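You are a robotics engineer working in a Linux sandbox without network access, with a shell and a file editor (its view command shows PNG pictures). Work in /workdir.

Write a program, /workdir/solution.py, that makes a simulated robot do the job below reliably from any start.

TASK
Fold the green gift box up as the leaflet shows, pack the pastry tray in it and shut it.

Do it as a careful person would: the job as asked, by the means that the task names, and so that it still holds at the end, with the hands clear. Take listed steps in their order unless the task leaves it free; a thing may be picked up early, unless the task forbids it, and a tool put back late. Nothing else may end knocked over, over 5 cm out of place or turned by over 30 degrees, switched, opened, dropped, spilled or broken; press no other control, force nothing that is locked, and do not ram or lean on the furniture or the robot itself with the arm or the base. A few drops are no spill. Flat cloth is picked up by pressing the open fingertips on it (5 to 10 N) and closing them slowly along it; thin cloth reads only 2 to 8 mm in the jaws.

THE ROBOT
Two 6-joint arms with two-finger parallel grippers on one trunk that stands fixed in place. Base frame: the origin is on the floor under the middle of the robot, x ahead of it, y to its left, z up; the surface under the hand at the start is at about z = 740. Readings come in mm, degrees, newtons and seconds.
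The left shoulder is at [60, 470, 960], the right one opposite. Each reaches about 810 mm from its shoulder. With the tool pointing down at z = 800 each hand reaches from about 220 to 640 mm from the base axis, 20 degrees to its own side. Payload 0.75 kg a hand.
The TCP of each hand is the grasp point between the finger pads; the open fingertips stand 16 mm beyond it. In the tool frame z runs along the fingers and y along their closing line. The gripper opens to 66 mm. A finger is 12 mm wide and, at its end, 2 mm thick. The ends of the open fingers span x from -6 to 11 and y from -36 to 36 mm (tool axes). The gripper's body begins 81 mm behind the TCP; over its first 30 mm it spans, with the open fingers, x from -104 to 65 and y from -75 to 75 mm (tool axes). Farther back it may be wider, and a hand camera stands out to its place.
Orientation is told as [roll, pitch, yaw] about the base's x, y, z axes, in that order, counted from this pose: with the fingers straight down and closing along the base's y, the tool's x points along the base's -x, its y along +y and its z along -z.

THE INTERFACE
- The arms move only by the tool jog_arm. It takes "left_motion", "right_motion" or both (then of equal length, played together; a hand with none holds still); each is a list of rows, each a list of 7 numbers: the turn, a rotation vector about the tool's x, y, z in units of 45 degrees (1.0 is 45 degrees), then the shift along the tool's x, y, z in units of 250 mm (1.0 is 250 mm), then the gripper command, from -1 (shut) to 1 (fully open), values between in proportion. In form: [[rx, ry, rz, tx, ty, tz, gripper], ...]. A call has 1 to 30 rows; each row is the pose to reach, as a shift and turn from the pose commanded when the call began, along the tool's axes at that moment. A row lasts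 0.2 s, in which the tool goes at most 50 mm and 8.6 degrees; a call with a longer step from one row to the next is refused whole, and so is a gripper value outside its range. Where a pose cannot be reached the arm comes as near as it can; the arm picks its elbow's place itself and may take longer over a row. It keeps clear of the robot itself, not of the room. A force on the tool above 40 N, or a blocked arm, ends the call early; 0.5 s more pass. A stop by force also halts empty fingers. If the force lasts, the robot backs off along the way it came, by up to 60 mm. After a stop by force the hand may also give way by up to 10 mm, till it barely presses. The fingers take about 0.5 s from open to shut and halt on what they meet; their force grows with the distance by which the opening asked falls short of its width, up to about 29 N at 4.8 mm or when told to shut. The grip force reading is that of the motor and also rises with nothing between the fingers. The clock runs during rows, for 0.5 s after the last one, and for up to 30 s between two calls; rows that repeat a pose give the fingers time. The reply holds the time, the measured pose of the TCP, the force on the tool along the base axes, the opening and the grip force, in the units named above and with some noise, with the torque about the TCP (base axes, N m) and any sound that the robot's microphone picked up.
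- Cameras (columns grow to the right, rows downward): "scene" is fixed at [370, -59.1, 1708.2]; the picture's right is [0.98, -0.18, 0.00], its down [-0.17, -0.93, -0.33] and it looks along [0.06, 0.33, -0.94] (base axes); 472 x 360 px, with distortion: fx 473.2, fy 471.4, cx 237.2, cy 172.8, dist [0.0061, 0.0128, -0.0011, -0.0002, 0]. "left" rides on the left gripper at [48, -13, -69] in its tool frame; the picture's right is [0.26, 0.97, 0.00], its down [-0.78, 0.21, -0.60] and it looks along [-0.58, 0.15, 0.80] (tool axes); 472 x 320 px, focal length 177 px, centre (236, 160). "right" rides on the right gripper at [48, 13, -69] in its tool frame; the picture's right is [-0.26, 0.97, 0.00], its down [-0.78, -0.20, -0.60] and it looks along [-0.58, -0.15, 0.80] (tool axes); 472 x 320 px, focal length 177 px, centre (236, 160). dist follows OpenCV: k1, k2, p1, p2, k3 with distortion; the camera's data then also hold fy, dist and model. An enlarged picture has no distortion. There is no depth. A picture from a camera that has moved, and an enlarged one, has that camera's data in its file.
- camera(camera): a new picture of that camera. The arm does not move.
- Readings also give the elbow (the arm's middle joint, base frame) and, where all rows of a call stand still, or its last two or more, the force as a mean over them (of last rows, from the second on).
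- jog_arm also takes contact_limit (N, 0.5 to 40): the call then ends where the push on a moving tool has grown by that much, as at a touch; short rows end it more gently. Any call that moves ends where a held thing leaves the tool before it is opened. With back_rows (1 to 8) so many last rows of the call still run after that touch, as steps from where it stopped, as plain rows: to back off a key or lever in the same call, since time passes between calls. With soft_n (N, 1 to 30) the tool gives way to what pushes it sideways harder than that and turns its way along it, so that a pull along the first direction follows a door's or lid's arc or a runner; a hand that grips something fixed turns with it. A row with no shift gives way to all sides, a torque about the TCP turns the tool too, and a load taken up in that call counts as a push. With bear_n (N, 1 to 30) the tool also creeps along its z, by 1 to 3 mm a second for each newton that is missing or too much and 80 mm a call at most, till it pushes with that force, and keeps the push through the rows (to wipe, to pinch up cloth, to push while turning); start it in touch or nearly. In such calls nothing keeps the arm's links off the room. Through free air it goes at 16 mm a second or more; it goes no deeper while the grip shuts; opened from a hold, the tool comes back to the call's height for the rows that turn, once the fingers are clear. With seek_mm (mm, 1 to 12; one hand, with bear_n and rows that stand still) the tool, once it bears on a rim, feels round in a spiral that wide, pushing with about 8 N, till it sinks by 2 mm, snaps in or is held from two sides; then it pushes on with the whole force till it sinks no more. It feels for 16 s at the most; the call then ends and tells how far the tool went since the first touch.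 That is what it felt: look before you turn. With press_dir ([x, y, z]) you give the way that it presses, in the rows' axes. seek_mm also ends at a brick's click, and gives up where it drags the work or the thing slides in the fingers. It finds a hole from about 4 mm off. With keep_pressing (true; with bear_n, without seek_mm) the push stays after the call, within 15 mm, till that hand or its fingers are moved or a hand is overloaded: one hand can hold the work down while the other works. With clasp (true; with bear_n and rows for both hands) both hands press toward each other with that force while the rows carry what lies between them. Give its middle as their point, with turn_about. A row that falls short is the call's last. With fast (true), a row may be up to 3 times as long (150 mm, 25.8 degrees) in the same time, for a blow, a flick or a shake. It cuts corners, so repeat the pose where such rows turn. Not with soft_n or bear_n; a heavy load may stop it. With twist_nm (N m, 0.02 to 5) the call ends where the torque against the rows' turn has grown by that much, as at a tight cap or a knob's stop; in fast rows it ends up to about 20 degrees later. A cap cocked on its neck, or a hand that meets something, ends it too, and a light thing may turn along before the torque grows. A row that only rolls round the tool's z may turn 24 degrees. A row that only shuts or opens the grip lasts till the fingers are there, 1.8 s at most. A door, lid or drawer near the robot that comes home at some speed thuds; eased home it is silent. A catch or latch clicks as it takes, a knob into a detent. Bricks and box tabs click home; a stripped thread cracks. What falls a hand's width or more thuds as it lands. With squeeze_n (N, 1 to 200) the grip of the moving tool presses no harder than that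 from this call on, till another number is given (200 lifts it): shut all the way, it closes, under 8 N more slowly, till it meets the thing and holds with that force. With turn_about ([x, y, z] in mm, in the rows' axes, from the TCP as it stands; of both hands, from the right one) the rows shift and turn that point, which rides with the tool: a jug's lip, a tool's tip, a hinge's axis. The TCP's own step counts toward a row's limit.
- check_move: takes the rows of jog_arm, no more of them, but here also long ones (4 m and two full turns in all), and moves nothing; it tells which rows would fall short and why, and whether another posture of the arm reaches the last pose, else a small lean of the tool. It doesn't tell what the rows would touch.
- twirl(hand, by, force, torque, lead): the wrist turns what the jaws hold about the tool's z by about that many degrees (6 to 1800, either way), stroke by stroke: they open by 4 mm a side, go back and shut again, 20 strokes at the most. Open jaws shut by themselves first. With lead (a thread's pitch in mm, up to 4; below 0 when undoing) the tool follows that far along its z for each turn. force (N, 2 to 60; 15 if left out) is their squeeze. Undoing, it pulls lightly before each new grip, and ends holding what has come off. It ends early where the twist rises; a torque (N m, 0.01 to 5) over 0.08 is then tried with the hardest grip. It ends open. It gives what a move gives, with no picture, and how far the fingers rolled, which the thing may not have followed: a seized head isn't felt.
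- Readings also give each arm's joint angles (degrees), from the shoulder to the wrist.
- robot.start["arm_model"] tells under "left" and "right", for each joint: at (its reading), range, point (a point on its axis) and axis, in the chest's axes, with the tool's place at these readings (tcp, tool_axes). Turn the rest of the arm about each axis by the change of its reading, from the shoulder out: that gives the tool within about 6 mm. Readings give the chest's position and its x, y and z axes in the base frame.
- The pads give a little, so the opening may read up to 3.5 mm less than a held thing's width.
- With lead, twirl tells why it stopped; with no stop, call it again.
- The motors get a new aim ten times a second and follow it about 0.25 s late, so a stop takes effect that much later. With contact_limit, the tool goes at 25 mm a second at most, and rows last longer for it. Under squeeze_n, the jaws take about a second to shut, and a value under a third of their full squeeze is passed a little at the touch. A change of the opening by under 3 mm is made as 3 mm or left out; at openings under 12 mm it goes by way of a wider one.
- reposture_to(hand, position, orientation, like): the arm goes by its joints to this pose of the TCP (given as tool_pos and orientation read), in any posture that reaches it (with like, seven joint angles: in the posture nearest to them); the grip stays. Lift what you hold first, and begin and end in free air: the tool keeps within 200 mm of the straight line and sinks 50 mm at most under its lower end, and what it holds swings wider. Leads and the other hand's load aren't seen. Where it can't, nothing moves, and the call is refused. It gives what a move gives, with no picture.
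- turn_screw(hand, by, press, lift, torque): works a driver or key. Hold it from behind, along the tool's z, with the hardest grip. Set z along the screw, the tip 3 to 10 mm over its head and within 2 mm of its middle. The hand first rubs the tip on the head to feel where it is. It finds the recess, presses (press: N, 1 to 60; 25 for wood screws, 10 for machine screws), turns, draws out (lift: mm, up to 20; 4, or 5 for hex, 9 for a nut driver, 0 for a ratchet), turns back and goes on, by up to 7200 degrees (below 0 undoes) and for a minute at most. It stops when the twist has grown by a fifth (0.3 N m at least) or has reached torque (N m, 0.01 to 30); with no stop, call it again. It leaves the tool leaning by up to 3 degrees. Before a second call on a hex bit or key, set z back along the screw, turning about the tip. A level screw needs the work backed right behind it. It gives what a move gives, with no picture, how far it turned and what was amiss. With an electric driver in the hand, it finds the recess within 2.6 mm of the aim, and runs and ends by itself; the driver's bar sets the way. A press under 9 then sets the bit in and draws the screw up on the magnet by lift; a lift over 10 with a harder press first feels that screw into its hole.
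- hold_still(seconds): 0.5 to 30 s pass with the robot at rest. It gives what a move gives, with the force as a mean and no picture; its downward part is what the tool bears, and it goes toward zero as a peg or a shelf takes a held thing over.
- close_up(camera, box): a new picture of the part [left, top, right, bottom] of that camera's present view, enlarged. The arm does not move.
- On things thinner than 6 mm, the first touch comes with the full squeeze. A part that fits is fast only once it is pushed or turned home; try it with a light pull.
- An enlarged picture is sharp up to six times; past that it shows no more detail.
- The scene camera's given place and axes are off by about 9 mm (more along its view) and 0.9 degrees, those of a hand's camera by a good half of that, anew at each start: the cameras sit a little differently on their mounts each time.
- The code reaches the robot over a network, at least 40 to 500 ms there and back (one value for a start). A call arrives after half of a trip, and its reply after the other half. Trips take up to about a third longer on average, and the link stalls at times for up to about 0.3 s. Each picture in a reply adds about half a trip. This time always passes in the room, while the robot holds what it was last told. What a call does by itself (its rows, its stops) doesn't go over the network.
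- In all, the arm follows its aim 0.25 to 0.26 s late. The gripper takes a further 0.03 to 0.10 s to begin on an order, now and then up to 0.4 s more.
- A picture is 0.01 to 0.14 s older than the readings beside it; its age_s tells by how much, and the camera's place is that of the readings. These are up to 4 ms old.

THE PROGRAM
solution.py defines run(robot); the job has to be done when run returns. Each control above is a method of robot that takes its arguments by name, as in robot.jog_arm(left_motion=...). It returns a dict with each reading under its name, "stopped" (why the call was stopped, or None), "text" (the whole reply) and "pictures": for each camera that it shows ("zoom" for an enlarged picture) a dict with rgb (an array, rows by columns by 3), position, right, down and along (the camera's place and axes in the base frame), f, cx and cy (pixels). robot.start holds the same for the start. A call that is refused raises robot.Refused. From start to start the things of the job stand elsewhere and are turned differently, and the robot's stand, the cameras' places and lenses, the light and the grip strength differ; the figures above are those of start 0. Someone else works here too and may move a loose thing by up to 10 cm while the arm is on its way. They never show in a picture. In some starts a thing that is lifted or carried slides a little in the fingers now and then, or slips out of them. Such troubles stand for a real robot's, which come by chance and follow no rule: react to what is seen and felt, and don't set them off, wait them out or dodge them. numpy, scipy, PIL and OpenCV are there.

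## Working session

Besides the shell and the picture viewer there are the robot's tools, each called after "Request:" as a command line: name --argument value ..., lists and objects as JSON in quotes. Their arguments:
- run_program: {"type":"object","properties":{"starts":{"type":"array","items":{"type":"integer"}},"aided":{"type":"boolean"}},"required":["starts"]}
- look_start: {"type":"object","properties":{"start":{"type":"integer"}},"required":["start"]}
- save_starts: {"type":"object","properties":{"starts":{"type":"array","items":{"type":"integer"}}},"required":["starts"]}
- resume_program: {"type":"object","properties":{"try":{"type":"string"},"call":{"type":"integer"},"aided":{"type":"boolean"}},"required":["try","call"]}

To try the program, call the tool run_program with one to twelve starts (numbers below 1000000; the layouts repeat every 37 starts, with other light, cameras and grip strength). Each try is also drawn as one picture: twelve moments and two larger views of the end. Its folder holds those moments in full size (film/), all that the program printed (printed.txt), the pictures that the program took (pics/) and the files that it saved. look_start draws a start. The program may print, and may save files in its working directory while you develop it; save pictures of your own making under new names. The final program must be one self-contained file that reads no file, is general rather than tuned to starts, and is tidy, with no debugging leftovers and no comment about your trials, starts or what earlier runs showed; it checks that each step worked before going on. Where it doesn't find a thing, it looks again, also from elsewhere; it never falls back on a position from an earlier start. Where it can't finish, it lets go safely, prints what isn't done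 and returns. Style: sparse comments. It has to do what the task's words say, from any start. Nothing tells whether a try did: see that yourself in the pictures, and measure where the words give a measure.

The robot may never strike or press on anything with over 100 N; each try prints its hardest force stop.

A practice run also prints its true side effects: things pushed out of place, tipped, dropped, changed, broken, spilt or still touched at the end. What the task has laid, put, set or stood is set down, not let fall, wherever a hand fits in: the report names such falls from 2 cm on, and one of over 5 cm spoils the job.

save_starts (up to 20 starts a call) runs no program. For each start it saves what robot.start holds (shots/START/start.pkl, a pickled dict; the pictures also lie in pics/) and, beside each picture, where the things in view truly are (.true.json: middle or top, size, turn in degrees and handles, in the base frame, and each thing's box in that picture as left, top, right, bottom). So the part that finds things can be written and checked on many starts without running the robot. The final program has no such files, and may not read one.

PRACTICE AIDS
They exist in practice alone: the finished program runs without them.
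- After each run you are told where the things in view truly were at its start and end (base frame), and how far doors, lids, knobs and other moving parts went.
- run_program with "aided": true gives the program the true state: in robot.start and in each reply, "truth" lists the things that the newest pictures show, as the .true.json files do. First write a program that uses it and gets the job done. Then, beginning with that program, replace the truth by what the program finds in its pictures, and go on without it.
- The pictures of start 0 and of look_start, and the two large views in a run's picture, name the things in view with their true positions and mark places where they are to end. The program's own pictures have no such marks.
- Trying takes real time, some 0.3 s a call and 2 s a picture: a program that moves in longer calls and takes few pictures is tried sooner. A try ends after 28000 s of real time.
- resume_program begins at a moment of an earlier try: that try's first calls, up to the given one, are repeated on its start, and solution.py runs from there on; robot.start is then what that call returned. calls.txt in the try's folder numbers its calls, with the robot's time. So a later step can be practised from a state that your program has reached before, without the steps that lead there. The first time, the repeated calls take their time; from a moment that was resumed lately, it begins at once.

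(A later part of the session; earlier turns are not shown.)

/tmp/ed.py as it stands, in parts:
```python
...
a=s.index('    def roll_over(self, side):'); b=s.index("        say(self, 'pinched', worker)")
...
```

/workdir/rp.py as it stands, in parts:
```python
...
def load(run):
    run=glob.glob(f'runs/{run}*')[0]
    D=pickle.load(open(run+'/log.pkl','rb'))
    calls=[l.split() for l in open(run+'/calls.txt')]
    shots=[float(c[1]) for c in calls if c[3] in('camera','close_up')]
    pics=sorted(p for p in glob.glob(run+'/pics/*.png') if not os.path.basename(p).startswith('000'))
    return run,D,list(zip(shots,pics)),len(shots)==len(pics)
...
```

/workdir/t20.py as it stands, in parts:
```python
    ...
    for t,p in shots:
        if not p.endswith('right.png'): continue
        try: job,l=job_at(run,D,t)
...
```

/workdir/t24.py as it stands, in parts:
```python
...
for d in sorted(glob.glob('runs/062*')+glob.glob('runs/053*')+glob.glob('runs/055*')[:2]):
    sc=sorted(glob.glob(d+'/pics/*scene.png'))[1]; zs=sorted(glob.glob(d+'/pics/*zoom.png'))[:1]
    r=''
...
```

View /workdir/v/a.png

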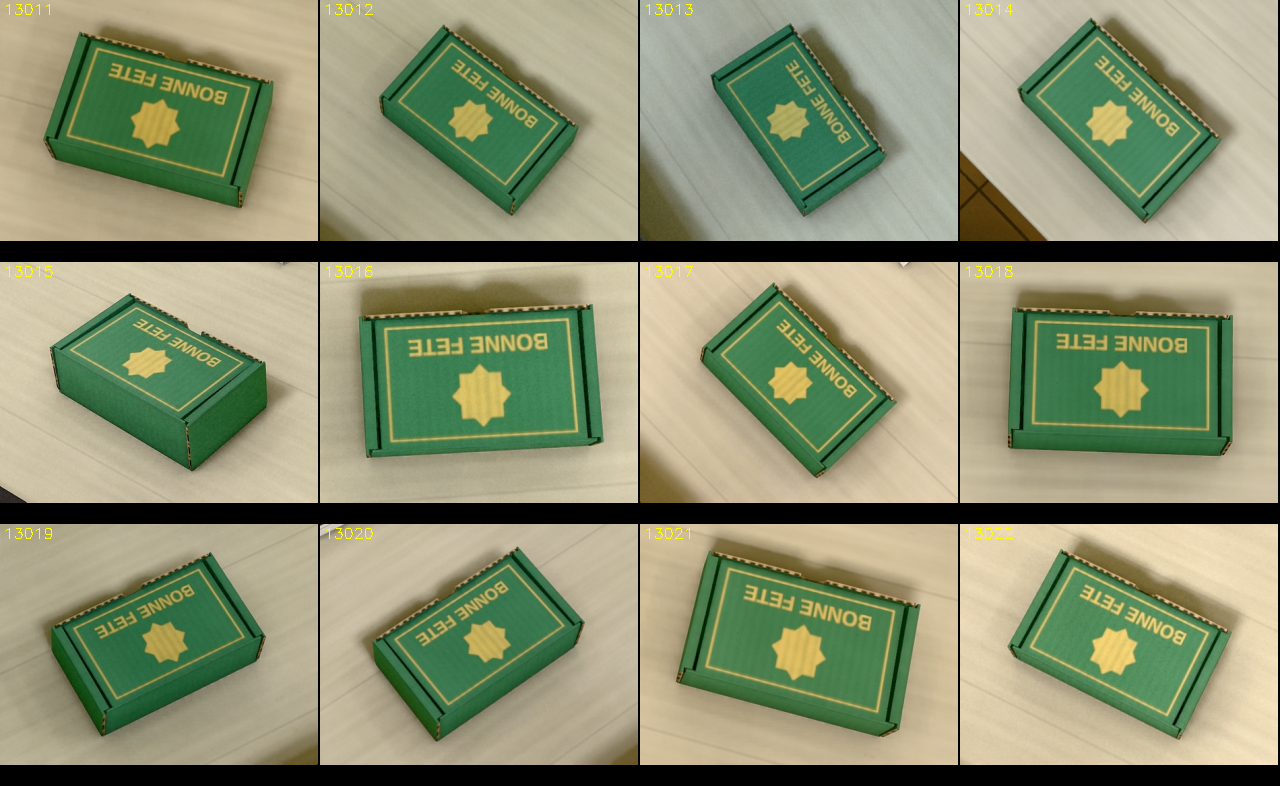

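```bash
cd /workdir && grep -A1 swept runs/084_start11002/log.txt | grep -o -E "^ *[0-9.]+ (swept|look)|(LBe|RBe)=-?[0-9]+|\| est" | tr '\n' ' ' | sed -E 's/\| est( [LR]Be=-?[0-9]+)*//g'; echo; python3 - <<'E'
import glob,cv2,numpy as np
ims=[]
for r in sorted(glob.glob('runs/093_*')):
    fs=sorted(glob.glob(r+'/pics/*.png'))
    pairs=[b for a,m,b in zip(fs,fs[1:],fs[2:]) if a.endswith('right.png') and m.endswith('zoom.png') and b.endswith('right.png') and int(b.split('/')[-1][:3])-int(a.split('/')[-1][:3])==2]
    im=cv2.imread(pairs[-1]); im=(255*(im/255.)**0.7).astype(np.uint8)
    k=min(318/im.shape[1],260/im.shape[0]); im=cv2.resize(im,None,fx=k,fy=k,interpolation=cv2.INTER_AREA)
    t=np.zeros((218,320,3),np.uint8); t[:im.shape[0],:im.shape[1]]=im
    cv2.putText(t,r[-5:]+' '+pairs[-1][-13:-10],(3,14),0,0.5,(0,0,255),1); ims.append(t)
cv2.imwrite('v/a.png',np.vstack([np.hstack(ims[i:i+4]) for i in range(0,12,4)]))
E
```

```text
240.4 swept LBe=-41 251.7 swept LBe=-41 254.0 look LBe=-41  271.3 swept RBe=84 282.7 swept RBe=84 285.0 look RBe=84  
```

View /workdir/v/a.png

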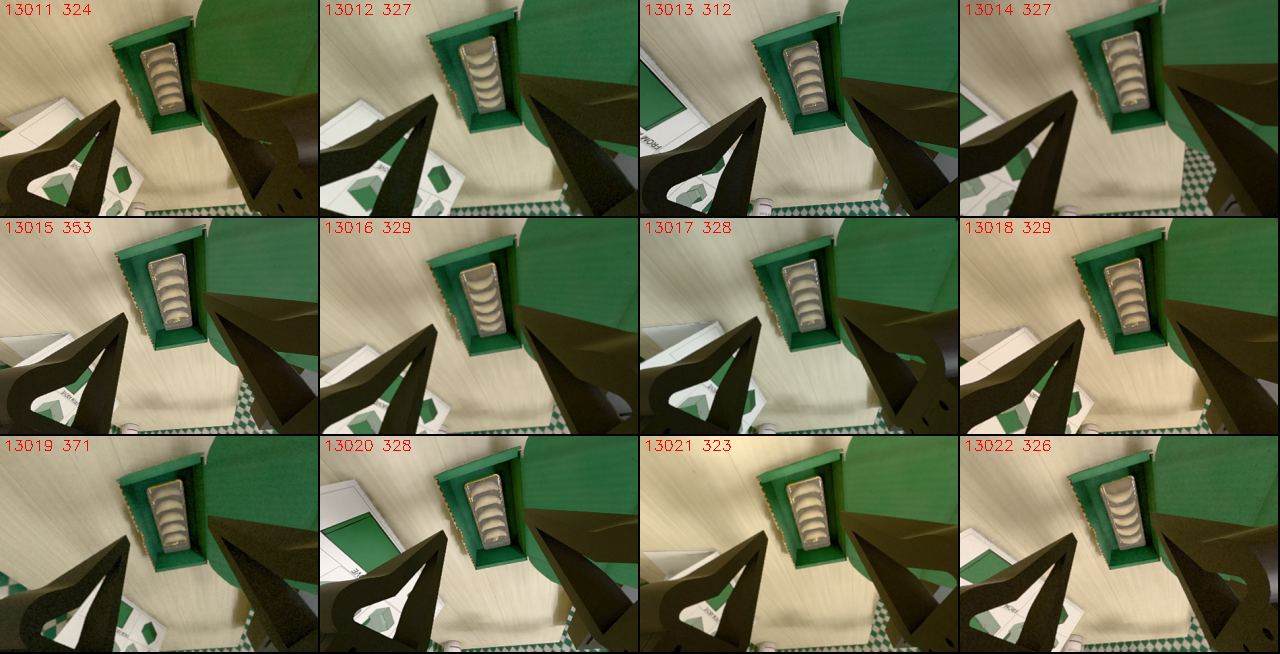

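```bash
cd /workdir && cmp solution.py solution_093.py
```

```text
(no output)
```

Request:
run_program --starts '[14022,14023,14024,14025,14026,14027,14028,14029,14030,14031,14032,14033]'

```text
start 14022: the program ran to its end; ended at 624 s after 364 calls; force stops 0; side effects: none; picture: runs/094_start14022/film.png
truly, at the start (base frame, mm): green gift box middle [260.0, 96.0, 741.0], turned -91.0 degrees; pastry tray middle [406.0, -191.0, 754.0], turned -135.0 degrees; green gift box inside top [264.0, 96.0, 743.0], turned -91.0 degrees; green gift box left back ear middle [339.0, 202.0, 741.0], turned to 0.0 degrees (shut 90.0, open 0.0); green gift box left lid wing middle [418.0, 191.0, 741.0], turned to 0.0 degrees (shut 90.0, open 0.0); green gift box right inner wall middle [258.0, -81.0, 741.0], turned to -0.0 degrees (shut 90.0, open 0.0); green gift box left outer wall middle [262.0, 212.0, 741.0], turned to -0.0 degrees (shut 90.0, open 0.0); green gift box left wall top middle [262.0, 243.0, 741.0], turned to -0.0 degrees (shut 90.0, open 0.0); green gift box left inner wall middle [262.0, 273.0, 741.0], turned to -0.0 degrees (shut 90.0, open 0.0); green gift box right wall top middle [258.0, -51.0, 741.0], turned to -0.0 degrees (shut 90.0, open 0.0); green gift box right back ear middle [336.0, -12.0, 741.0], turned to 0.0 degrees (shut 90.0, open 0.0); green gift box back wall middle [339.0, 95.0, 741.0], turned to -0.0 degrees (shut 90.0, open 0.0); green gift box right outer wall middle [259.0, -20.0, 741.0], turned to -0.0 degrees (shut 90.0, open 0.0); green gift box lid middle [417.0, 94.0, 741.0], turned to -0.0 degrees (shut 90.0, open 0.0); green gift box left front ear middle [184.0, 204.0, 741.0], turned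 to -0.0 degrees (shut 90.0, open 0.0); green gift box right lid wing middle [416.0, -3.0, 741.0], turned to 0.0 degrees (shut 90.0, open 0.0)
truly, at the end (base frame, mm): green gift box middle [380.0, -3.0, 741.0], turned 91.0 degrees; green gift box left wall top middle [381.0, -88.0, 796.0], turned to 93.8 degrees (shut 90.0, open 0.0); green gift box right wall top middle [378.0, 83.0, 796.0], turned to 94.2 degrees (shut 90.0, open 0.0); green gift box left outer wall middle [381.0, -91.0, 769.0], turned to 89.5 degrees (shut 90.0, open 0.0); green gift box right outer wall middle [378.0, 86.0, 769.0], turned to 89.5 degrees (shut 90.0, open 0.0); green gift box left inner wall middle [381.0, -84.0, 769.0], turned to 85.4 degrees (shut 90.0, open 0.0); green gift box right back ear middle [349.0, 82.0, 767.0], turned to 89.4 degrees (shut 90.0, open 0.0); green gift box left lid wing middle [380.0, -78.0, 774.0], turned to 95.7 degrees (shut 90.0, open 0.0); green gift box right inner wall middle [378.0, 79.0, 769.0], turned to 85.0 degrees (shut 90.0, open 0.0); green gift box right lid wing middle [377.0, 73.0, 774.0], turned to 92.8 degrees (shut 90.0, open 0.0)
truly, parts that move: green gift box left back ear turns from 90 (shut) to 0 (open) degrees: 0 at the start, -69.6 to 90 on the way, 89.4 at the end; green gift box left lid wing turns from 90 (shut) to 0 (open) degrees: 0 at the start, 0 to 163.5 on the way, 95.7 at the end; green gift box right inner wall turns from 90 (shut) to 0 (open) degrees: -0 at the start, -0 to 106.6 on the way, 85 at the end; green gift box left outer wall turns from 90 (shut) to 0 (open) degrees: -0 at the start, -0 to 90.4 on the way, 89.5 at the end; green gift box left wall top turns from 90 (shut) to 0 (open) degrees: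 -0 at the start, -0 to 94.8 on the way, 93.8 at the end; green gift box left inner wall turns from 90 (shut) to 0 (open) degrees: -0 at the start, -0.1 to 107.7 on the way, 85.4 at the end; green gift box right wall top turns from 90 (shut) to 0 (open) degrees: -0 at the start, -0.2 to 99 on the way, 94.2 at the end; green gift box right back ear turns from 90 (shut) to 0 (open) degrees: 0 at the start, -69.6 to 149.2 on the way, 89.4 at the end
The box is folded, packed and shut.

start 14023: the program ran to its end; ended at 737 s after 364 calls; force stops 0; side effects: none; picture: runs/094_start14023/film.png
truly, at the start (base frame, mm): green gift box middle [371.0, 242.0, 741.0], turned -116.0 degrees; pastry tray middle [541.0, -13.0, 754.0], turned -152.0 degrees; green gift box inside top [375.0, 240.0, 743.0], turned -116.0 degrees; green gift box front wall middle [300.0, 276.0, 741.0], turned to 0.0 degrees (shut 90.0, open 0.0); green gift box left front ear middle [348.0, 372.0, 741.0], turned to -0.0 degrees (shut 90.0, open 0.0); green gift box left outer wall middle [422.0, 346.0, 741.0], turned to -0.0 degrees (shut 90.0, open 0.0); green gift box left wall top middle [435.0, 374.0, 741.0], turned to -0.0 degrees (shut 90.0, open 0.0); green gift box left inner wall middle [448.0, 401.0, 741.0], turned to -0.0 degrees (shut 90.0, open 0.0); green gift box left back ear middle [488.0, 305.0, 741.0], turned to 0.0 degrees (shut 90.0, open 0.0); green gift box back wall middle [443.0, 207.0, 741.0], turned to -0.0 degrees (shut 90.0, open 0.0); green gift box right front ear middle [255.0, 179.0, 741.0], turned to -0.0 degrees (shut 90.0, open 0.0); green gift box right inner wall middle [294.0, 83.0, 741.0], turned to -0.0 degrees (shut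 90.0, open 0.0); green gift box right outer wall middle [321.0, 137.0, 741.0], turned to -0.0 degrees (shut 90.0, open 0.0); green gift box right wall top middle [307.0, 110.0, 741.0], turned to -0.0 degrees (shut 90.0, open 0.0); green gift box right back ear middle [394.0, 112.0, 741.0], turned to 0.0 degrees (shut 90.0, open 0.0); green gift box left lid wing middle [555.0, 261.0, 741.0], turned to 0.0 degrees (shut 90.0, open 0.0)
truly, at the end (base frame, mm): green gift box middle [385.0, 2.0, 741.0], turned 92.0 degrees; green gift box left wall top middle [388.0, -83.0, 796.0], turned to 93.8 degrees (shut 90.0, open 0.0); green gift box right wall top middle [382.0, 87.0, 796.0], turned to 94.1 degrees (shut 90.0, open 0.0); green gift box left outer wall middle [388.0, -87.0, 769.0], turned to 89.5 degrees (shut 90.0, open 0.0); green gift box right outer wall middle [382.0, 90.0, 769.0], turned to 89.5 degrees (shut 90.0, open 0.0); green gift box left inner wall middle [388.0, -79.0, 769.0], turned to 85.4 degrees (shut 90.0, open 0.0); green gift box right back ear middle [354.0, 86.0, 767.0], turned to 89.4 degrees (shut 90.0, open 0.0); green gift box left lid wing middle [387.0, -74.0, 774.0], turned to 92.2 degrees (shut 90.0, open 0.0); green gift box right inner wall middle [382.0, 83.0, 769.0], turned to 85.1 degrees (shut 90.0, open 0.0); green gift box right lid wing middle [382.0, 78.0, 774.0], turned to 93.4 degrees (shut 90.0, open 0.0)
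truly, parts that move: green gift box front wall turns from 90 (shut) to 0 (open) degrees: 0 at the start, 0 to 155.4 on the way, 89.3 at the end; green gift box left front ear turns from 90 (shut) to 0 (open) degrees: -0 at the start, -60.4 to 158 on the way, 89.4 at the end; green gift box left outer wall turns from 90 (shut) to 0 (open) degrees: -0 at the start, -0.1 to 90.4 on the way, 89.5 at the end; green gift box left wall top turns from 90 (shut) to 0 (open) degrees: -0 at the start, -0 to 98.9 on the way, 93.8 at the end; green gift box left inner wall turns from 90 (shut) to 0 (open) degrees: -0 at the start, -0 to 110.7 on the way, 85.4 at the end; green gift box left back ear turns from 90 (shut) to 0 (open) degrees: 0 at the start, -71.4 to 90 on the way, 89.4 at the end; green gift box back wall turns from 90 (shut) to 0 (open) degrees: -0 at the start, -0 to 160.4 on the way, 91.1 at the end; green gift box right front ear turns from 90 (shut) to 0 (open) degrees: -0 at the start, -60.4 to 152.6 on the way, 89.4 at the end
The box is folded, packed and shut.

start 14024: the program ran to its end; ended at 616 s after 364 calls; force stops 0; side effects: none; picture: runs/094_start14024/film.png
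truly, at the start (base frame, mm): green gift box middle [421.0, 142.0, 741.0], turned -90.0 degrees; pastry tray middle [415.0, -128.0, 754.0], turned 23.0 degrees; green gift box inside top [425.0, 142.0, 743.0], turned -90.0 degrees; green gift box left inner wall middle [420.0, 319.0, 741.0], turned to -0.0 degrees (shut 90.0, open 0.0); green gift box left wall top middle [420.0, 289.0, 741.0], turned to -0.0 degrees (shut 90.0, open 0.0); green gift box left outer wall middle [420.0, 258.0, 741.0], turned to -0.0 degrees (shut 90.0, open 0.0); green gift box left back ear middle [498.0, 250.0, 741.0], turned to 0.0 degrees (shut 90.0, open 0.0); green gift box left front ear middle [343.0, 249.0, 741.0], turned to -0.0 degrees (shut 90.0, open 0.0); green gift box right inner wall middle [421.0, -34.0, 741.0], turned to -0.0 degrees (shut 90.0, open 0.0); green gift box left lid wing middle [577.0, 240.0, 741.0], turned to 0.0 degrees (shut 90.0, open 0.0); green gift box right wall top middle [421.0, -4.0, 741.0], turned to -0.0 degrees (shut 90.0, open 0.0); green gift box right front ear middle [343.0, 35.0, 741.0], turned to -0.0 degrees (shut 90.0, open 0.0); green gift box right outer wall middle [421.0, 26.0, 741.0], turned to -0.0 degrees (shut 90.0, open 0.0); green gift box back wall middle [500.0, 143.0, 741.0], turned to -0.0 degrees (shut 90.0, open 0.0); green gift box front wall middle [342.0, 142.0, 741.0], turned to 0.0 degrees (shut 90.0, open 0.0); green gift box lid middle [577.0, 143.0, 741.0], turned to -0.0 degrees (shut 90.0, open 0.0)
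truly, at the end (base frame, mm): green gift box middle [390.0, -2.0, 741.0], turned 90.0 degrees; green gift box left wall top middle [389.0, -88.0, 796.0], turned to 93.4 degrees (shut 90.0, open 0.0); green gift box right wall top middle [390.0, 83.0, 796.0], turned to 94.2 degrees (shut 90.0, open 0.0); green gift box left outer wall middle [389.0, -91.0, 769.0], turned to 89.5 degrees (shut 90.0, open 0.0); green gift box right outer wall middle [390.0, 86.0, 769.0], turned to 89.5 degrees (shut 90.0, open 0.0); green gift box left inner wall middle [389.0, -84.0, 769.0], turned to 85.8 degrees (shut 90.0, open 0.0); green gift box left lid wing middle [388.0, -79.0, 774.0], turned to 92.1 degrees (shut 90.0, open 0.0); green gift box left front ear middle [419.0, -88.0, 768.0], turned to 89.4 degrees (shut 90.0, open 0.0); green gift box right inner wall middle [390.0, 79.0, 769.0], turned to 85.0 degrees (shut 90.0, open 0.0); green gift box right lid wing middle [389.0, 75.0, 774.0], turned to 90.2 degrees (shut 90.0, open 0.0); green gift box right front ear middle [420.0, 83.0, 768.0], turned to 89.4 degrees (shut 90.0, open 0.0)
truly, parts that move: green gift box left inner wall turns from 90 (shut) to 0 (open) degrees: -0 at the start, -0 to 108.6 on the way, 85.8 at the end; green gift box left wall top turns from 90 (shut) to 0 (open) degrees: -0 at the start, -0.1 to 98.4 on the way, 93.4 at the end; green gift box left outer wall turns from 90 (shut) to 0 (open) degrees: -0 at the start, -0.1 to 90.4 on the way, 89.5 at the end; green gift box left back ear turns from 90 (shut) to 0 (open) degrees: 0 at the start, -70.7 to 155.1 on the way, 89.4 at the end; green gift box left front ear turns from 90 (shut) to 0 (open) degrees: -0 at the start, -64.7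 to 155.7 on the way, 89.4 at the end; green gift box right inner wall turns from 90 (shut) to 0 (open) degrees: -0 at the start, -0.3 to 108.5 on the way, 85 at the end; green gift box left lid wing turns from 90 (shut) to 0 (open) degrees: 0 at the start, 0 to 156.9 on the way, 92.1 at the end; green gift box right wall top turns from 90 (shut) to 0 (open) degrees: -0 at the start, -0.2 to 98.8 on the way, 94.2 at the end
The box is folded, packed and shut.

start 14025: the program ran to its end; ended at 594 s after 341 calls; force stops 0; side effects: none; picture: runs/094_start14025/film.png
truly, at the start (base frame, mm): green gift box middle [409.0, 220.0, 741.0], turned -27.0 degrees; pastry tray middle [494.0, -111.0, 754.0], turned -156.0 degrees; green gift box inside top [410.0, 223.0, 743.0], turned -27.0 degrees; green gift box left lid wing middle [392.0, 403.0, 741.0], turned to 0.0 degrees (shut 90.0, open 0.0); green gift box lid middle [479.0, 359.0, 741.0], turned to -0.0 degrees (shut 90.0, open 0.0); green gift box left back ear middle [347.0, 337.0, 741.0], turned to 0.0 degrees (shut 90.0, open 0.0); green gift box back wall middle [444.0, 290.0, 741.0], turned to -0.0 degrees (shut 90.0, open 0.0); green gift box tuck flap middle [512.0, 425.0, 741.0], turned to -0.0 degrees (shut 90.0, open 0.0); green gift box left outer wall middle [305.0, 272.0, 741.0], turned to -0.0 degrees (shut 90.0, open 0.0); green gift box left wall top middle [277.0, 285.0, 741.0], turned to -0.0 degrees (shut 90.0, open 0.0); green gift box right lid wing middle [566.0, 316.0, 741.0], turned to 0.0 degrees (shut 90.0, open 0.0); green gift box left inner wall middle [251.0, 299.0, 741.0], turned to -0.0 degrees (shut 90.0, open 0.0); green gift box right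 back ear middle [539.0, 241.0, 741.0], turned to 0.0 degrees (shut 90.0, open 0.0); green gift box left front ear middle [278.0, 198.0, 741.0], turned to -0.0 degrees (shut 90.0, open 0.0); green gift box front wall middle [373.0, 149.0, 741.0], turned to 0.0 degrees (shut 90.0, open 0.0); green gift box right outer wall middle [512.0, 167.0, 741.0], turned to -0.0 degrees (shut 90.0, open 0.0)
truly, at the end (base frame, mm): green gift box middle [393.0, -9.0, 741.0], turned 88.0 degrees; green gift box left wall top middle [390.0, -94.0, 796.0], turned to 92.1 degrees (shut 90.0, open 0.0); green gift box right wall top middle [396.0, 76.0, 796.0], turned to 94.8 degrees (shut 90.0, open 0.0); green gift box left outer wall middle [390.0, -98.0, 769.0], turned to 89.5 degrees (shut 90.0, open 0.0); green gift box left back ear middle [361.0, -93.0, 767.0], turned to 89.4 degrees (shut 90.0, open 0.0); green gift box left inner wall middle [390.0, -90.0, 770.0], turned to 87.1 degrees (shut 90.0, open 0.0); green gift box left lid wing middle [389.0, -85.0, 774.0], turned to 93.7 degrees (shut 90.0, open 0.0); green gift box right outer wall middle [396.0, 79.0, 769.0], turned to 89.5 degrees (shut 90.0, open 0.0); green gift box right inner wall middle [396.0, 72.0, 769.0], turned to 84.4 degrees (shut 90.0, open 0.0); green gift box right lid wing middle [395.0, 67.0, 774.0], turned to 92.1 degrees (shut 90.0, open 0.0)
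truly, parts that move: green gift box left lid wing turns from 90 (shut) to 0 (open) degrees: 0 at the start, 0 to 159.6 on the way, 93.7 at the end; green gift box lid turns from 90 (shut) to 0 (open) degrees: -0 at the start, -94 to 91.5 on the way, 91.4 at the end; green gift box left back ear turns from 90 (shut) to 0 (open) degrees: 0 at the start, -74.4 to 149.5 on the way, 89.4 at the end; green gift box back wall turns from 90 (shut) to 0 (open) degrees: -0 at the start, -0 to 161.3 on the way, 91.1 at the end; green gift box tuck flap turns from 90 (shut) to 0 (open) degrees: -0 at the start, -5.1 to 113.1 on the way, 88.1 at the end; green gift box left outer wall turns from 90 (shut) to 0 (open) degrees: -0 at the start, -0 to 90.5 on the way, 89.5 at the end; green gift box left wall top turns from 90 (shut) to 0 (open) degrees: -0 at the start, -0.1 to 92.5 on the way, 92.1 at the end; green gift box right lid wing turns from 90 (shut) to 0 (open) degrees: 0 at the start, 0 to 157.8 on the way, 92.1 at the end
The box is folded, packed and shut.

start 14026: the program ran to its end; ended at 635 s after 353 calls; force stops 0; side effects: none; picture: runs/094_start14026/film.png
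truly, at the start (base frame, mm): green gift box middle [316.0, 35.0, 741.0], turned -95.0 degrees; pastry tray middle [406.0, -260.0, 754.0], turned -105.0 degrees; green gift box inside top [320.0, 35.0, 743.0], turned -95.0 degrees; green gift box right inner wall middle [301.0, -141.0, 741.0], turned to -0.0 degrees (shut 90.0, open 0.0); green gift box right wall top middle [303.0, -111.0, 741.0], turned to -0.0 degrees (shut 90.0, open 0.0); green gift box right back ear middle [384.0, -78.0, 741.0], turned to 0.0 degrees (shut 90.0, open 0.0); green gift box right outer wall middle [306.0, -80.0, 741.0], turned to -0.0 degrees (shut 90.0, open 0.0); green gift box right lid wing middle [464.0, -75.0, 741.0], turned to 0.0 degrees (shut 90.0, open 0.0); green gift box left front ear middle [248.0, 149.0, 741.0], turned to -0.0 degrees (shut 90.0, open 0.0); green gift box right front ear middle [230.0, -65.0, 741.0], turned to -0.0 degrees (shut 90.0, open 0.0); green gift box front wall middle [238.0, 42.0, 741.0], turned to 0.0 degrees (shut 90.0, open 0.0); green gift box left outer wall middle [326.0, 151.0, 741.0], turned to -0.0 degrees (shut 90.0, open 0.0); green gift box left wall top middle [329.0, 182.0, 741.0], turned to -0.0 degrees (shut 90.0, open 0.0); green gift box left inner wall middle [331.0, 212.0, 741.0], turned to -0.0 degrees (shut 90.0, open 0.0); green gift box left back ear middle [403.0, 136.0, 741.0], turned to 0.0 degrees (shut 90.0, open 0.0); green gift box back wall middle [395.0, 29.0, 741.0], turned to -0.0 degrees (shut 90.0, open 0.0)
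truly, at the end (base frame, mm): green gift box middle [391.0, -1.0, 741.0], turned 90.0 degrees; green gift box left wall top middle [391.0, -86.0, 796.0], turned to 93.9 degrees (shut 90.0, open 0.0); green gift box right wall top middle [391.0, 84.0, 796.0], turned to 94.4 degrees (shut 90.0, open 0.0); green gift box left outer wall middle [391.0, -90.0, 769.0], turned to 89.5 degrees (shut 90.0, open 0.0); green gift box right outer wall middle [391.0, 87.0, 769.0], turned to 89.5 degrees (shut 90.0, open 0.0); green gift box left inner wall middle [391.0, -83.0, 769.0], turned to 85.4 degrees (shut 90.0, open 0.0); green gift box left lid wing middle [390.0, -77.0, 774.0], turned to 92.5 degrees (shut 90.0, open 0.0); green gift box right inner wall middle [391.0, 80.0, 769.0], turned to 84.9 degrees (shut 90.0, open 0.0); green gift box right lid wing middle [390.0, 74.0, 774.0], turned to 94.9 degrees (shut 90.0, open 0.0)
truly, parts that move: green gift box right inner wall turns from 90 (shut) to 0 (open) degrees: -0 at the start, -0 to 108.5 on the way, 84.9 at the end; green gift box right wall top turns from 90 (shut) to 0 (open) degrees: -0 at the start, -0.2 to 98.5 on the way, 94.4 at the end; green gift box right back ear turns from 90 (shut) to 0 (open) degrees: 0 at the start, -70.4 to 90 on the way, 89.4 at the end; green gift box right outer wall turns from 90 (shut) to 0 (open) degrees: -0 at the start, -0.1 to 90.4 on the way, 89.5 at the end; green gift box right lid wing turns from 90 (shut) to 0 (open) degrees: 0 at the start, 0 to 162 on the way, 94.9 at the end; green gift box left front ear turns from 90 (shut) to 0 (open) degrees: -0 at the start, -66.5 to 159.5 on the way, 89.4 at the end; green gift box right front ear turns from 90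 (shut) to 0 (open) degrees: -0 at the start, -66.5 to 154.8 on the way, 89.4 at the end; green gift box front wall turns from 90 (shut) to 0 (open) degrees: 0 at the start, 0 to 157.3 on the way, 89.3 at the end
The box is folded, packed and shut.

start 14027: the program ran to its end; ended at 643 s after 364 calls; force stops 0; side effects: none; picture: runs/094_start14027/film.png
truly, at the start (base frame, mm): green gift box middle [357.0, 261.0, 741.0], turned -93.0 degrees; pastry tray middle [525.0, -12.0, 754.0], turned 36.0 degrees; green gift box inside top [361.0, 260.0, 743.0], turned -93.0 degrees; green gift box left front ear middle [285.0, 372.0, 741.0], turned to -0.0 degrees (shut 90.0, open 0.0); green gift box left outer wall middle [363.0, 376.0, 741.0], turned to -0.0 degrees (shut 90.0, open 0.0); green gift box left wall top middle [365.0, 407.0, 741.0], turned to -0.0 degrees (shut 90.0, open 0.0); green gift box left inner wall middle [366.0, 437.0, 741.0], turned to -0.0 degrees (shut 90.0, open 0.0); green gift box front wall middle [279.0, 265.0, 741.0], turned to 0.0 degrees (shut 90.0, open 0.0); green gift box left back ear middle [440.0, 364.0, 741.0], turned to 0.0 degrees (shut 90.0, open 0.0); green gift box back wall middle [436.0, 256.0, 741.0], turned to -0.0 degrees (shut 90.0, open 0.0); green gift box left lid wing middle [519.0, 349.0, 741.0], turned to 0.0 degrees (shut 90.0, open 0.0); green gift box right front ear middle [274.0, 157.0, 741.0], turned to -0.0 degrees (shut 90.0, open 0.0); green gift box lid middle [513.0, 252.0, 741.0], turned to -0.0 degrees (shut 90.0, open 0.0); green gift box right outer wall middle [351.0, 145.0, 741.0], turned to -0.0 degrees (shut 90.0, open 0.0); green gift box right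 back ear middle [429.0, 149.0, 741.0], turned to 0.0 degrees (shut 90.0, open 0.0); green gift box right wall top middle [350.0, 114.0, 741.0], turned to -0.0 degrees (shut 90.0, open 0.0)
truly, at the end (base frame, mm): green gift box middle [389.0, -6.0, 741.0], turned 90.0 degrees; green gift box left wall top middle [389.0, -91.0, 796.0], turned to 93.8 degrees (shut 90.0, open 0.0); green gift box right wall top middle [389.0, 79.0, 796.0], turned to 94.4 degrees (shut 90.0, open 0.0); green gift box left outer wall middle [389.0, -94.0, 769.0], turned to 89.5 degrees (shut 90.0, open 0.0); green gift box left back ear middle [361.0, -91.0, 767.0], turned to 89.4 degrees (shut 90.0, open 0.0); green gift box left inner wall middle [389.0, -87.0, 769.0], turned to 85.4 degrees (shut 90.0, open 0.0); green gift box left lid wing middle [388.0, -82.0, 774.0], turned to 91.3 degrees (shut 90.0, open 0.0); green gift box right outer wall middle [389.0, 83.0, 769.0], turned to 89.5 degrees (shut 90.0, open 0.0); green gift box right inner wall middle [389.0, 76.0, 769.0], turned to 84.9 degrees (shut 90.0, open 0.0); green gift box right lid wing middle [388.0, 70.0, 774.0], turned to 92.9 degrees (shut 90.0, open 0.0)
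truly, parts that move: green gift box left front ear turns from 90 (shut) to 0 (open) degrees: -0 at the start, -51.9 to 156.4 on the way, 89.4 at the end; green gift box left outer wall turns from 90 (shut) to 0 (open) degrees: -0 at the start, -0.1 to 90.4 on the way, 89.5 at the end; green gift box left wall top turns from 90 (shut) to 0 (open) degrees: -0 at the start, -0 to 95 on the way, 93.8 at the end; green gift box left inner wall turns from 90 (shut) to 0 (open) degrees: -0 at the start, -0 to 106.6 on the way, 85.4 at the end; green gift box front wall turns from 90 (shut) to 0 (open) degrees: 0 at the start, 0 to 152.9 on the way, 89.3 at the end; green gift box left back ear turns from 90 (shut) to 0 (open) degrees: 0 at the start, -72.5 to 90 on the way, 89.4 at the end; green gift box back wall turns from 90 (shut) to 0 (open) degrees: -0 at the start, -0 to 160.8 on the way, 91.1 at the end; green gift box left lid wing turns from 90 (shut) to 0 (open) degrees: 0 at the start, 0 to 155.7 on the way, 91.3 at the end
The box is folded, packed and shut.

start 14028: the program ran to its end; ended at 748 s after 407 calls; force stops 0; side effects: none; picture: runs/094_start14028/film.png
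truly, at the start (base frame, mm): green gift box middle [323.0, 24.0, 741.0], turned -82.0 degrees; pastry tray middle [472.0, -222.0, 754.0], turned -6.0 degrees; green gift box inside top [327.0, 25.0, 743.0], turned -82.0 degrees; green gift box right inner wall middle [348.0, -151.0, 741.0], turned to -0.0 degrees (shut 90.0, open 0.0); green gift box right wall top middle [344.0, -121.0, 741.0], turned to -0.0 degrees (shut 90.0, open 0.0); green gift box left outer wall middle [306.0, 139.0, 741.0], turned to -0.0 degrees (shut 90.0, open 0.0); green gift box right outer wall middle [339.0, -90.0, 741.0], turned to -0.0 degrees (shut 90.0, open 0.0); green gift box left wall top middle [302.0, 170.0, 741.0], turned to -0.0 degrees (shut 90.0, open 0.0); green gift box left back ear middle [384.0, 142.0, 741.0], turned to 0.0 degrees (shut 90.0, open 0.0); green gift box right front ear middle [261.0, -93.0, 741.0], turned to -0.0 degrees (shut 90.0, open 0.0); green gift box left inner wall middle [297.0, 199.0, 741.0], turned to -0.0 degrees (shut 90.0, open 0.0); green gift box left front ear middle [230.0, 119.0, 741.0], turned to -0.0 degrees (shut 90.0, open 0.0); green gift box back wall middle [401.0, 36.0, 741.0], turned to -0.0 degrees (shut 90.0, open 0.0); green gift box right back ear middle [415.0, -71.0, 741.0], turned to 0.0 degrees (shut 90.0, open 0.0); green gift box left lid wing middle [464.0, 143.0, 741.0], turned to 0.0 degrees (shut 90.0, open 0.0); green gift box front wall middle [245.0, 13.0, 741.0], turned to 0.0 degrees (shut 90.0, open 0.0)
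truly, at the end (base frame, mm): green gift box middle [392.0, -1.0, 741.0], turned 90.0 degrees; green gift box left wall top middle [392.0, -86.0, 797.0], turned to 87.3 degrees (shut 90.0, open 0.0); green gift box right wall top middle [392.0, 84.0, 796.0], turned to 94.7 degrees (shut 90.0, open 0.0); green gift box left outer wall middle [392.0, -90.0, 769.0], turned to 89.5 degrees (shut 90.0, open 0.0); green gift box right outer wall middle [391.0, 87.0, 769.0], turned to 89.5 degrees (shut 90.0, open 0.0); green gift box right back ear middle [363.0, 84.0, 767.0], turned to 89.4 degrees (shut 90.0, open 0.0); green gift box left inner wall middle [392.0, -83.0, 770.0], turned to 92.0 degrees (shut 90.0, open 0.0); green gift box left lid wing middle [391.0, -77.0, 774.0], turned to 93.2 degrees (shut 90.0, open 0.0); green gift box right inner wall middle [392.0, 80.0, 769.0], turned to 84.5 degrees (shut 90.0, open 0.0); green gift box right lid wing middle [391.0, 74.0, 774.0], turned to 95.1 degrees (shut 90.0, open 0.0)
truly, parts that move: green gift box right inner wall turns from 90 (shut) to 0 (open) degrees: -0 at the start, -0.2 to 111.1 on the way, 84.5 at the end; green gift box right wall top turns from 90 (shut) to 0 (open) degrees: -0 at the start, -0.4 to 99.1 on the way, 94.7 at the end; green gift box left outer wall turns from 90 (shut) to 0 (open) degrees: -0 at the start, -0 to 90.4 on the way, 89.5 at the end; green gift box right outer wall turns from 90 (shut) to 0 (open) degrees: -0 at the start, -0.1 to 90.4 on the way, 89.5 at the end; green gift box left wall top turns from 90 (shut) to 0 (open) degrees: -0 at the start, -0 to 88 on the way, 87.3 at the end; green gift box left back ear turns from 90 (shut) to 0 (open) degrees: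 0 at the start, -70.4 to 90 on the way, 89.4 at the end; green gift box right front ear turns from 90 (shut) to 0 (open) degrees: -0 at the start, -49.1 to 152.1 on the way, 89.4 at the end; green gift box left inner wall turns from 90 (shut) to 0 (open) degrees: -0 at the start, -0 to 107.4 on the way, 92 at the end
Could not raise the back wall yet: the tuck panel stands at only 6 degrees
Could not raise the back wall yet: the tuck panel stands at only 5 degrees
The box is folded, packed and shut.

start 14029: the program ran to its end; ended at 612 s after 353 calls; force stops 0; side effects: none; picture: runs/094_start14029/film.png
truly, at the start (base frame, mm): green gift box middle [357.0, 84.0, 741.0], turned -76.0 degrees; pastry tray middle [325.0, -267.0, 754.0], turned 63.0 degrees; green gift box inside top [361.0, 85.0, 743.0], turned -76.0 degrees; green gift box right inner wall middle [399.0, -88.0, 741.0], turned to -0.0 degrees (shut 90.0, open 0.0); green gift box right wall top middle [392.0, -59.0, 741.0], turned to -0.0 degrees (shut 90.0, open 0.0); green gift box right front ear middle [307.0, -39.0, 741.0], turned to -0.0 degrees (shut 90.0, open 0.0); green gift box right outer wall middle [385.0, -29.0, 741.0], turned to -0.0 degrees (shut 90.0, open 0.0); green gift box left outer wall middle [330.0, 197.0, 741.0], turned to -0.0 degrees (shut 90.0, open 0.0); green gift box left front ear middle [257.0, 170.0, 741.0], turned to -0.0 degrees (shut 90.0, open 0.0); green gift box front wall middle [281.0, 65.0, 741.0], turned to 0.0 degrees (shut 90.0, open 0.0); green gift box left wall top middle [323.0, 226.0, 741.0], turned to -0.0 degrees (shut 90.0, open 0.0); green gift box left back ear middle [407.0, 206.0, 741.0], turned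 to 0.0 degrees (shut 90.0, open 0.0); green gift box left inner wall middle [316.0, 256.0, 741.0], turned to -0.0 degrees (shut 90.0, open 0.0); green gift box back wall middle [434.0, 102.0, 741.0], turned to -0.0 degrees (shut 90.0, open 0.0); green gift box right back ear middle [458.0, -2.0, 741.0], turned to 0.0 degrees (shut 90.0, open 0.0); green gift box left lid wing middle [487.0, 215.0, 741.0], turned to 0.0 degrees (shut 90.0, open 0.0)
truly, at the end (base frame, mm): green gift box left wall top middle [394.0, -82.0, 796.0], turned to 93.8 degrees (shut 90.0, open 0.0); green gift box right wall top middle [394.0, 88.0, 796.0], turned to 94.3 degrees (shut 90.0, open 0.0); green gift box left outer wall middle [394.0, -86.0, 769.0], turned to 89.5 degrees (shut 90.0, open 0.0); green gift box right outer wall middle [394.0, 91.0, 769.0], turned to 89.5 degrees (shut 90.0, open 0.0); green gift box left inner wall middle [394.0, -79.0, 769.0], turned to 85.4 degrees (shut 90.0, open 0.0); green gift box left lid wing middle [393.0, -73.0, 774.0], turned to 93.5 degrees (shut 90.0, open 0.0); green gift box right inner wall middle [394.0, 84.0, 769.0], turned to 84.9 degrees (shut 90.0, open 0.0); green gift box right lid wing middle [393.0, 80.0, 774.0], turned to 90.4 degrees (shut 90.0, open 0.0)
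truly, parts that move: green gift box right inner wall turns from 90 (shut) to 0 (open) degrees: -0 at the start, -0 to 110.6 on the way, 84.9 at the end; green gift box right wall top turns from 90 (shut) to 0 (open) degrees: -0 at the start, -0.2 to 99.2 on the way, 94.3 at the end; green gift box right front ear turns from 90 (shut) to 0 (open) degrees: -0 at the start, -57.5 to 157.5 on the way, 89.4 at the end; green gift box right outer wall turns from 90 (shut) to 0 (open) degrees: -0 at the start, -0.1 to 90.4 on the way, 89.5 at the end; green gift box left outer wall turns from 90 (shut) to 0 (open) degrees: -0 at the start, -0.1 to 90.4 on the way, 89.5 at the end; green gift box left front ear turns from 90 (shut) to 0 (open) degrees: -0 at the start, -57.5 to 158 on the way, 89.4 at the end; green gift box front wall turns from 90 (shut) to 0 (open) degrees: 0 at the start, 0 to 154.6 on the way, 89.3 at the end; green gift box left wall top turns from 90 (shut) to 0 (open) degrees: -0 at the start, -0 to 95.1 on the way, 93.8 at the end
The box is folded, packed and shut.

start 14030: the program ran to its end; ended at 617 s after 353 calls; force stops 0; side effects: none; picture: runs/094_start14030/film.png
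truly, at the start (base frame, mm): green gift box middle [364.0, 275.0, 741.0], turned -118.0 degrees; pastry tray middle [412.0, -41.0, 754.0], turned 122.0 degrees; green gift box inside top [367.0, 273.0, 743.0], turned -118.0 degrees; green gift box right inner wall middle [280.0, 119.0, 741.0], turned to -0.0 degrees (shut 90.0, open 0.0); green gift box right wall top middle [294.0, 146.0, 741.0], turned to -0.0 degrees (shut 90.0, open 0.0); green gift box right outer wall middle [309.0, 173.0, 741.0], turned to -0.0 degrees (shut 90.0, open 0.0); green gift box left inner wall middle [448.0, 431.0, 741.0], turned to -0.0 degrees (shut 90.0, open 0.0); green gift box left wall top middle [433.0, 404.0, 741.0], turned to -0.0 degrees (shut 90.0, open 0.0); green gift box right back ear middle [381.0, 144.0, 741.0], turned to 0.0 degrees (shut 90.0, open 0.0); green gift box left outer wall middle [419.0, 377.0, 741.0], turned to -0.0 degrees (shut 90.0, open 0.0); green gift box left front ear middle [346.0, 406.0, 741.0], turned to -0.0 degrees (shut 90.0, open 0.0); green gift box left back ear middle [483.0, 332.0, 741.0], turned to 0.0 degrees (shut 90.0, open 0.0); green gift box right front ear middle [245.0, 217.0, 741.0], turned to -0.0 degrees (shut 90.0, open 0.0); green gift box right lid wing middle [456.0, 115.0, 741.0], turned to 0.0 degrees (shut 90.0, open 0.0); green gift box front wall middle [295.0, 312.0, 741.0], turned to 0.0 degrees (shut 90.0, open 0.0); leaflet middle [675.0, 356.0, 873.0], turned -73.0 degrees
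truly, at the end (base frame, mm): green gift box middle [394.0, -1.0, 741.0], turned 90.0 degrees; leaflet middle [675.0, 356.0, 873.0], turned -73.0 degrees; green gift box right wall top middle [394.0, 84.0, 796.0], turned to 94.4 degrees (shut 90.0, open 0.0); green gift box left wall top middle [393.0, -86.0, 796.0], turned to 93.9 degrees (shut 90.0, open 0.0); green gift box right outer wall middle [394.0, 88.0, 769.0], turned to 89.5 degrees (shut 90.0, open 0.0); green gift box left outer wall middle [393.0, -89.0, 769.0], turned to 89.5 degrees (shut 90.0, open 0.0); green gift box right inner wall middle [394.0, 81.0, 769.0], turned to 84.9 degrees (shut 90.0, open 0.0); green gift box right lid wing middle [393.0, 75.0, 774.0], turned to 92.5 degrees (shut 90.0, open 0.0); green gift box left inner wall middle [393.0, -82.0, 769.0], turned to 85.3 degrees (shut 90.0, open 0.0); green gift box left lid wing middle [392.0, -77.0, 774.0], turned to 91.8 degrees (shut 90.0, open 0.0)
truly, parts that move: green gift box right inner wall turns from 90 (shut) to 0 (open) degrees: -0 at the start, -0.2 to 101.3 on the way, 84.9 at the end; green gift box right wall top turns from 90 (shut) to 0 (open) degrees: -0 at the start, -0.5 to 98.7 on the way, 94.4 at the end; green gift box right outer wall turns from 90 (shut) to 0 (open) degrees: -0 at the start, -0.1 to 90.4 on the way, 89.5 at the end; green gift box left inner wall turns from 90 (shut) to 0 (open) degrees: -0 at the start, -0.1 to 106.3 on the way, 85.3 at the end; green gift box left wall top turns from 90 (shut) to 0 (open) degrees: -0 at the start, -0 to 97.7 on the way, 93.9 at the end; green gift box right back ear turns from 90 (shut) to 0 (open) degrees: 0 at the start, -72.3 to 90 on the way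, 89.4 at the end; green gift box left outer wall turns from 90 (shut) to 0 (open) degrees: -0 at the start, -0 to 90.4 on the way, 89.5 at the end; green gift box left front ear turns from 90 (shut) to 0 (open) degrees: -0 at the start, -57.4 to 157.1 on the way, 89.4 at the end
The box is folded, packed and shut.

start 14031: the program ran to its end; ended at 615 s after 364 calls; force stops 0; side effects: none; picture: runs/094_start14031/film.png
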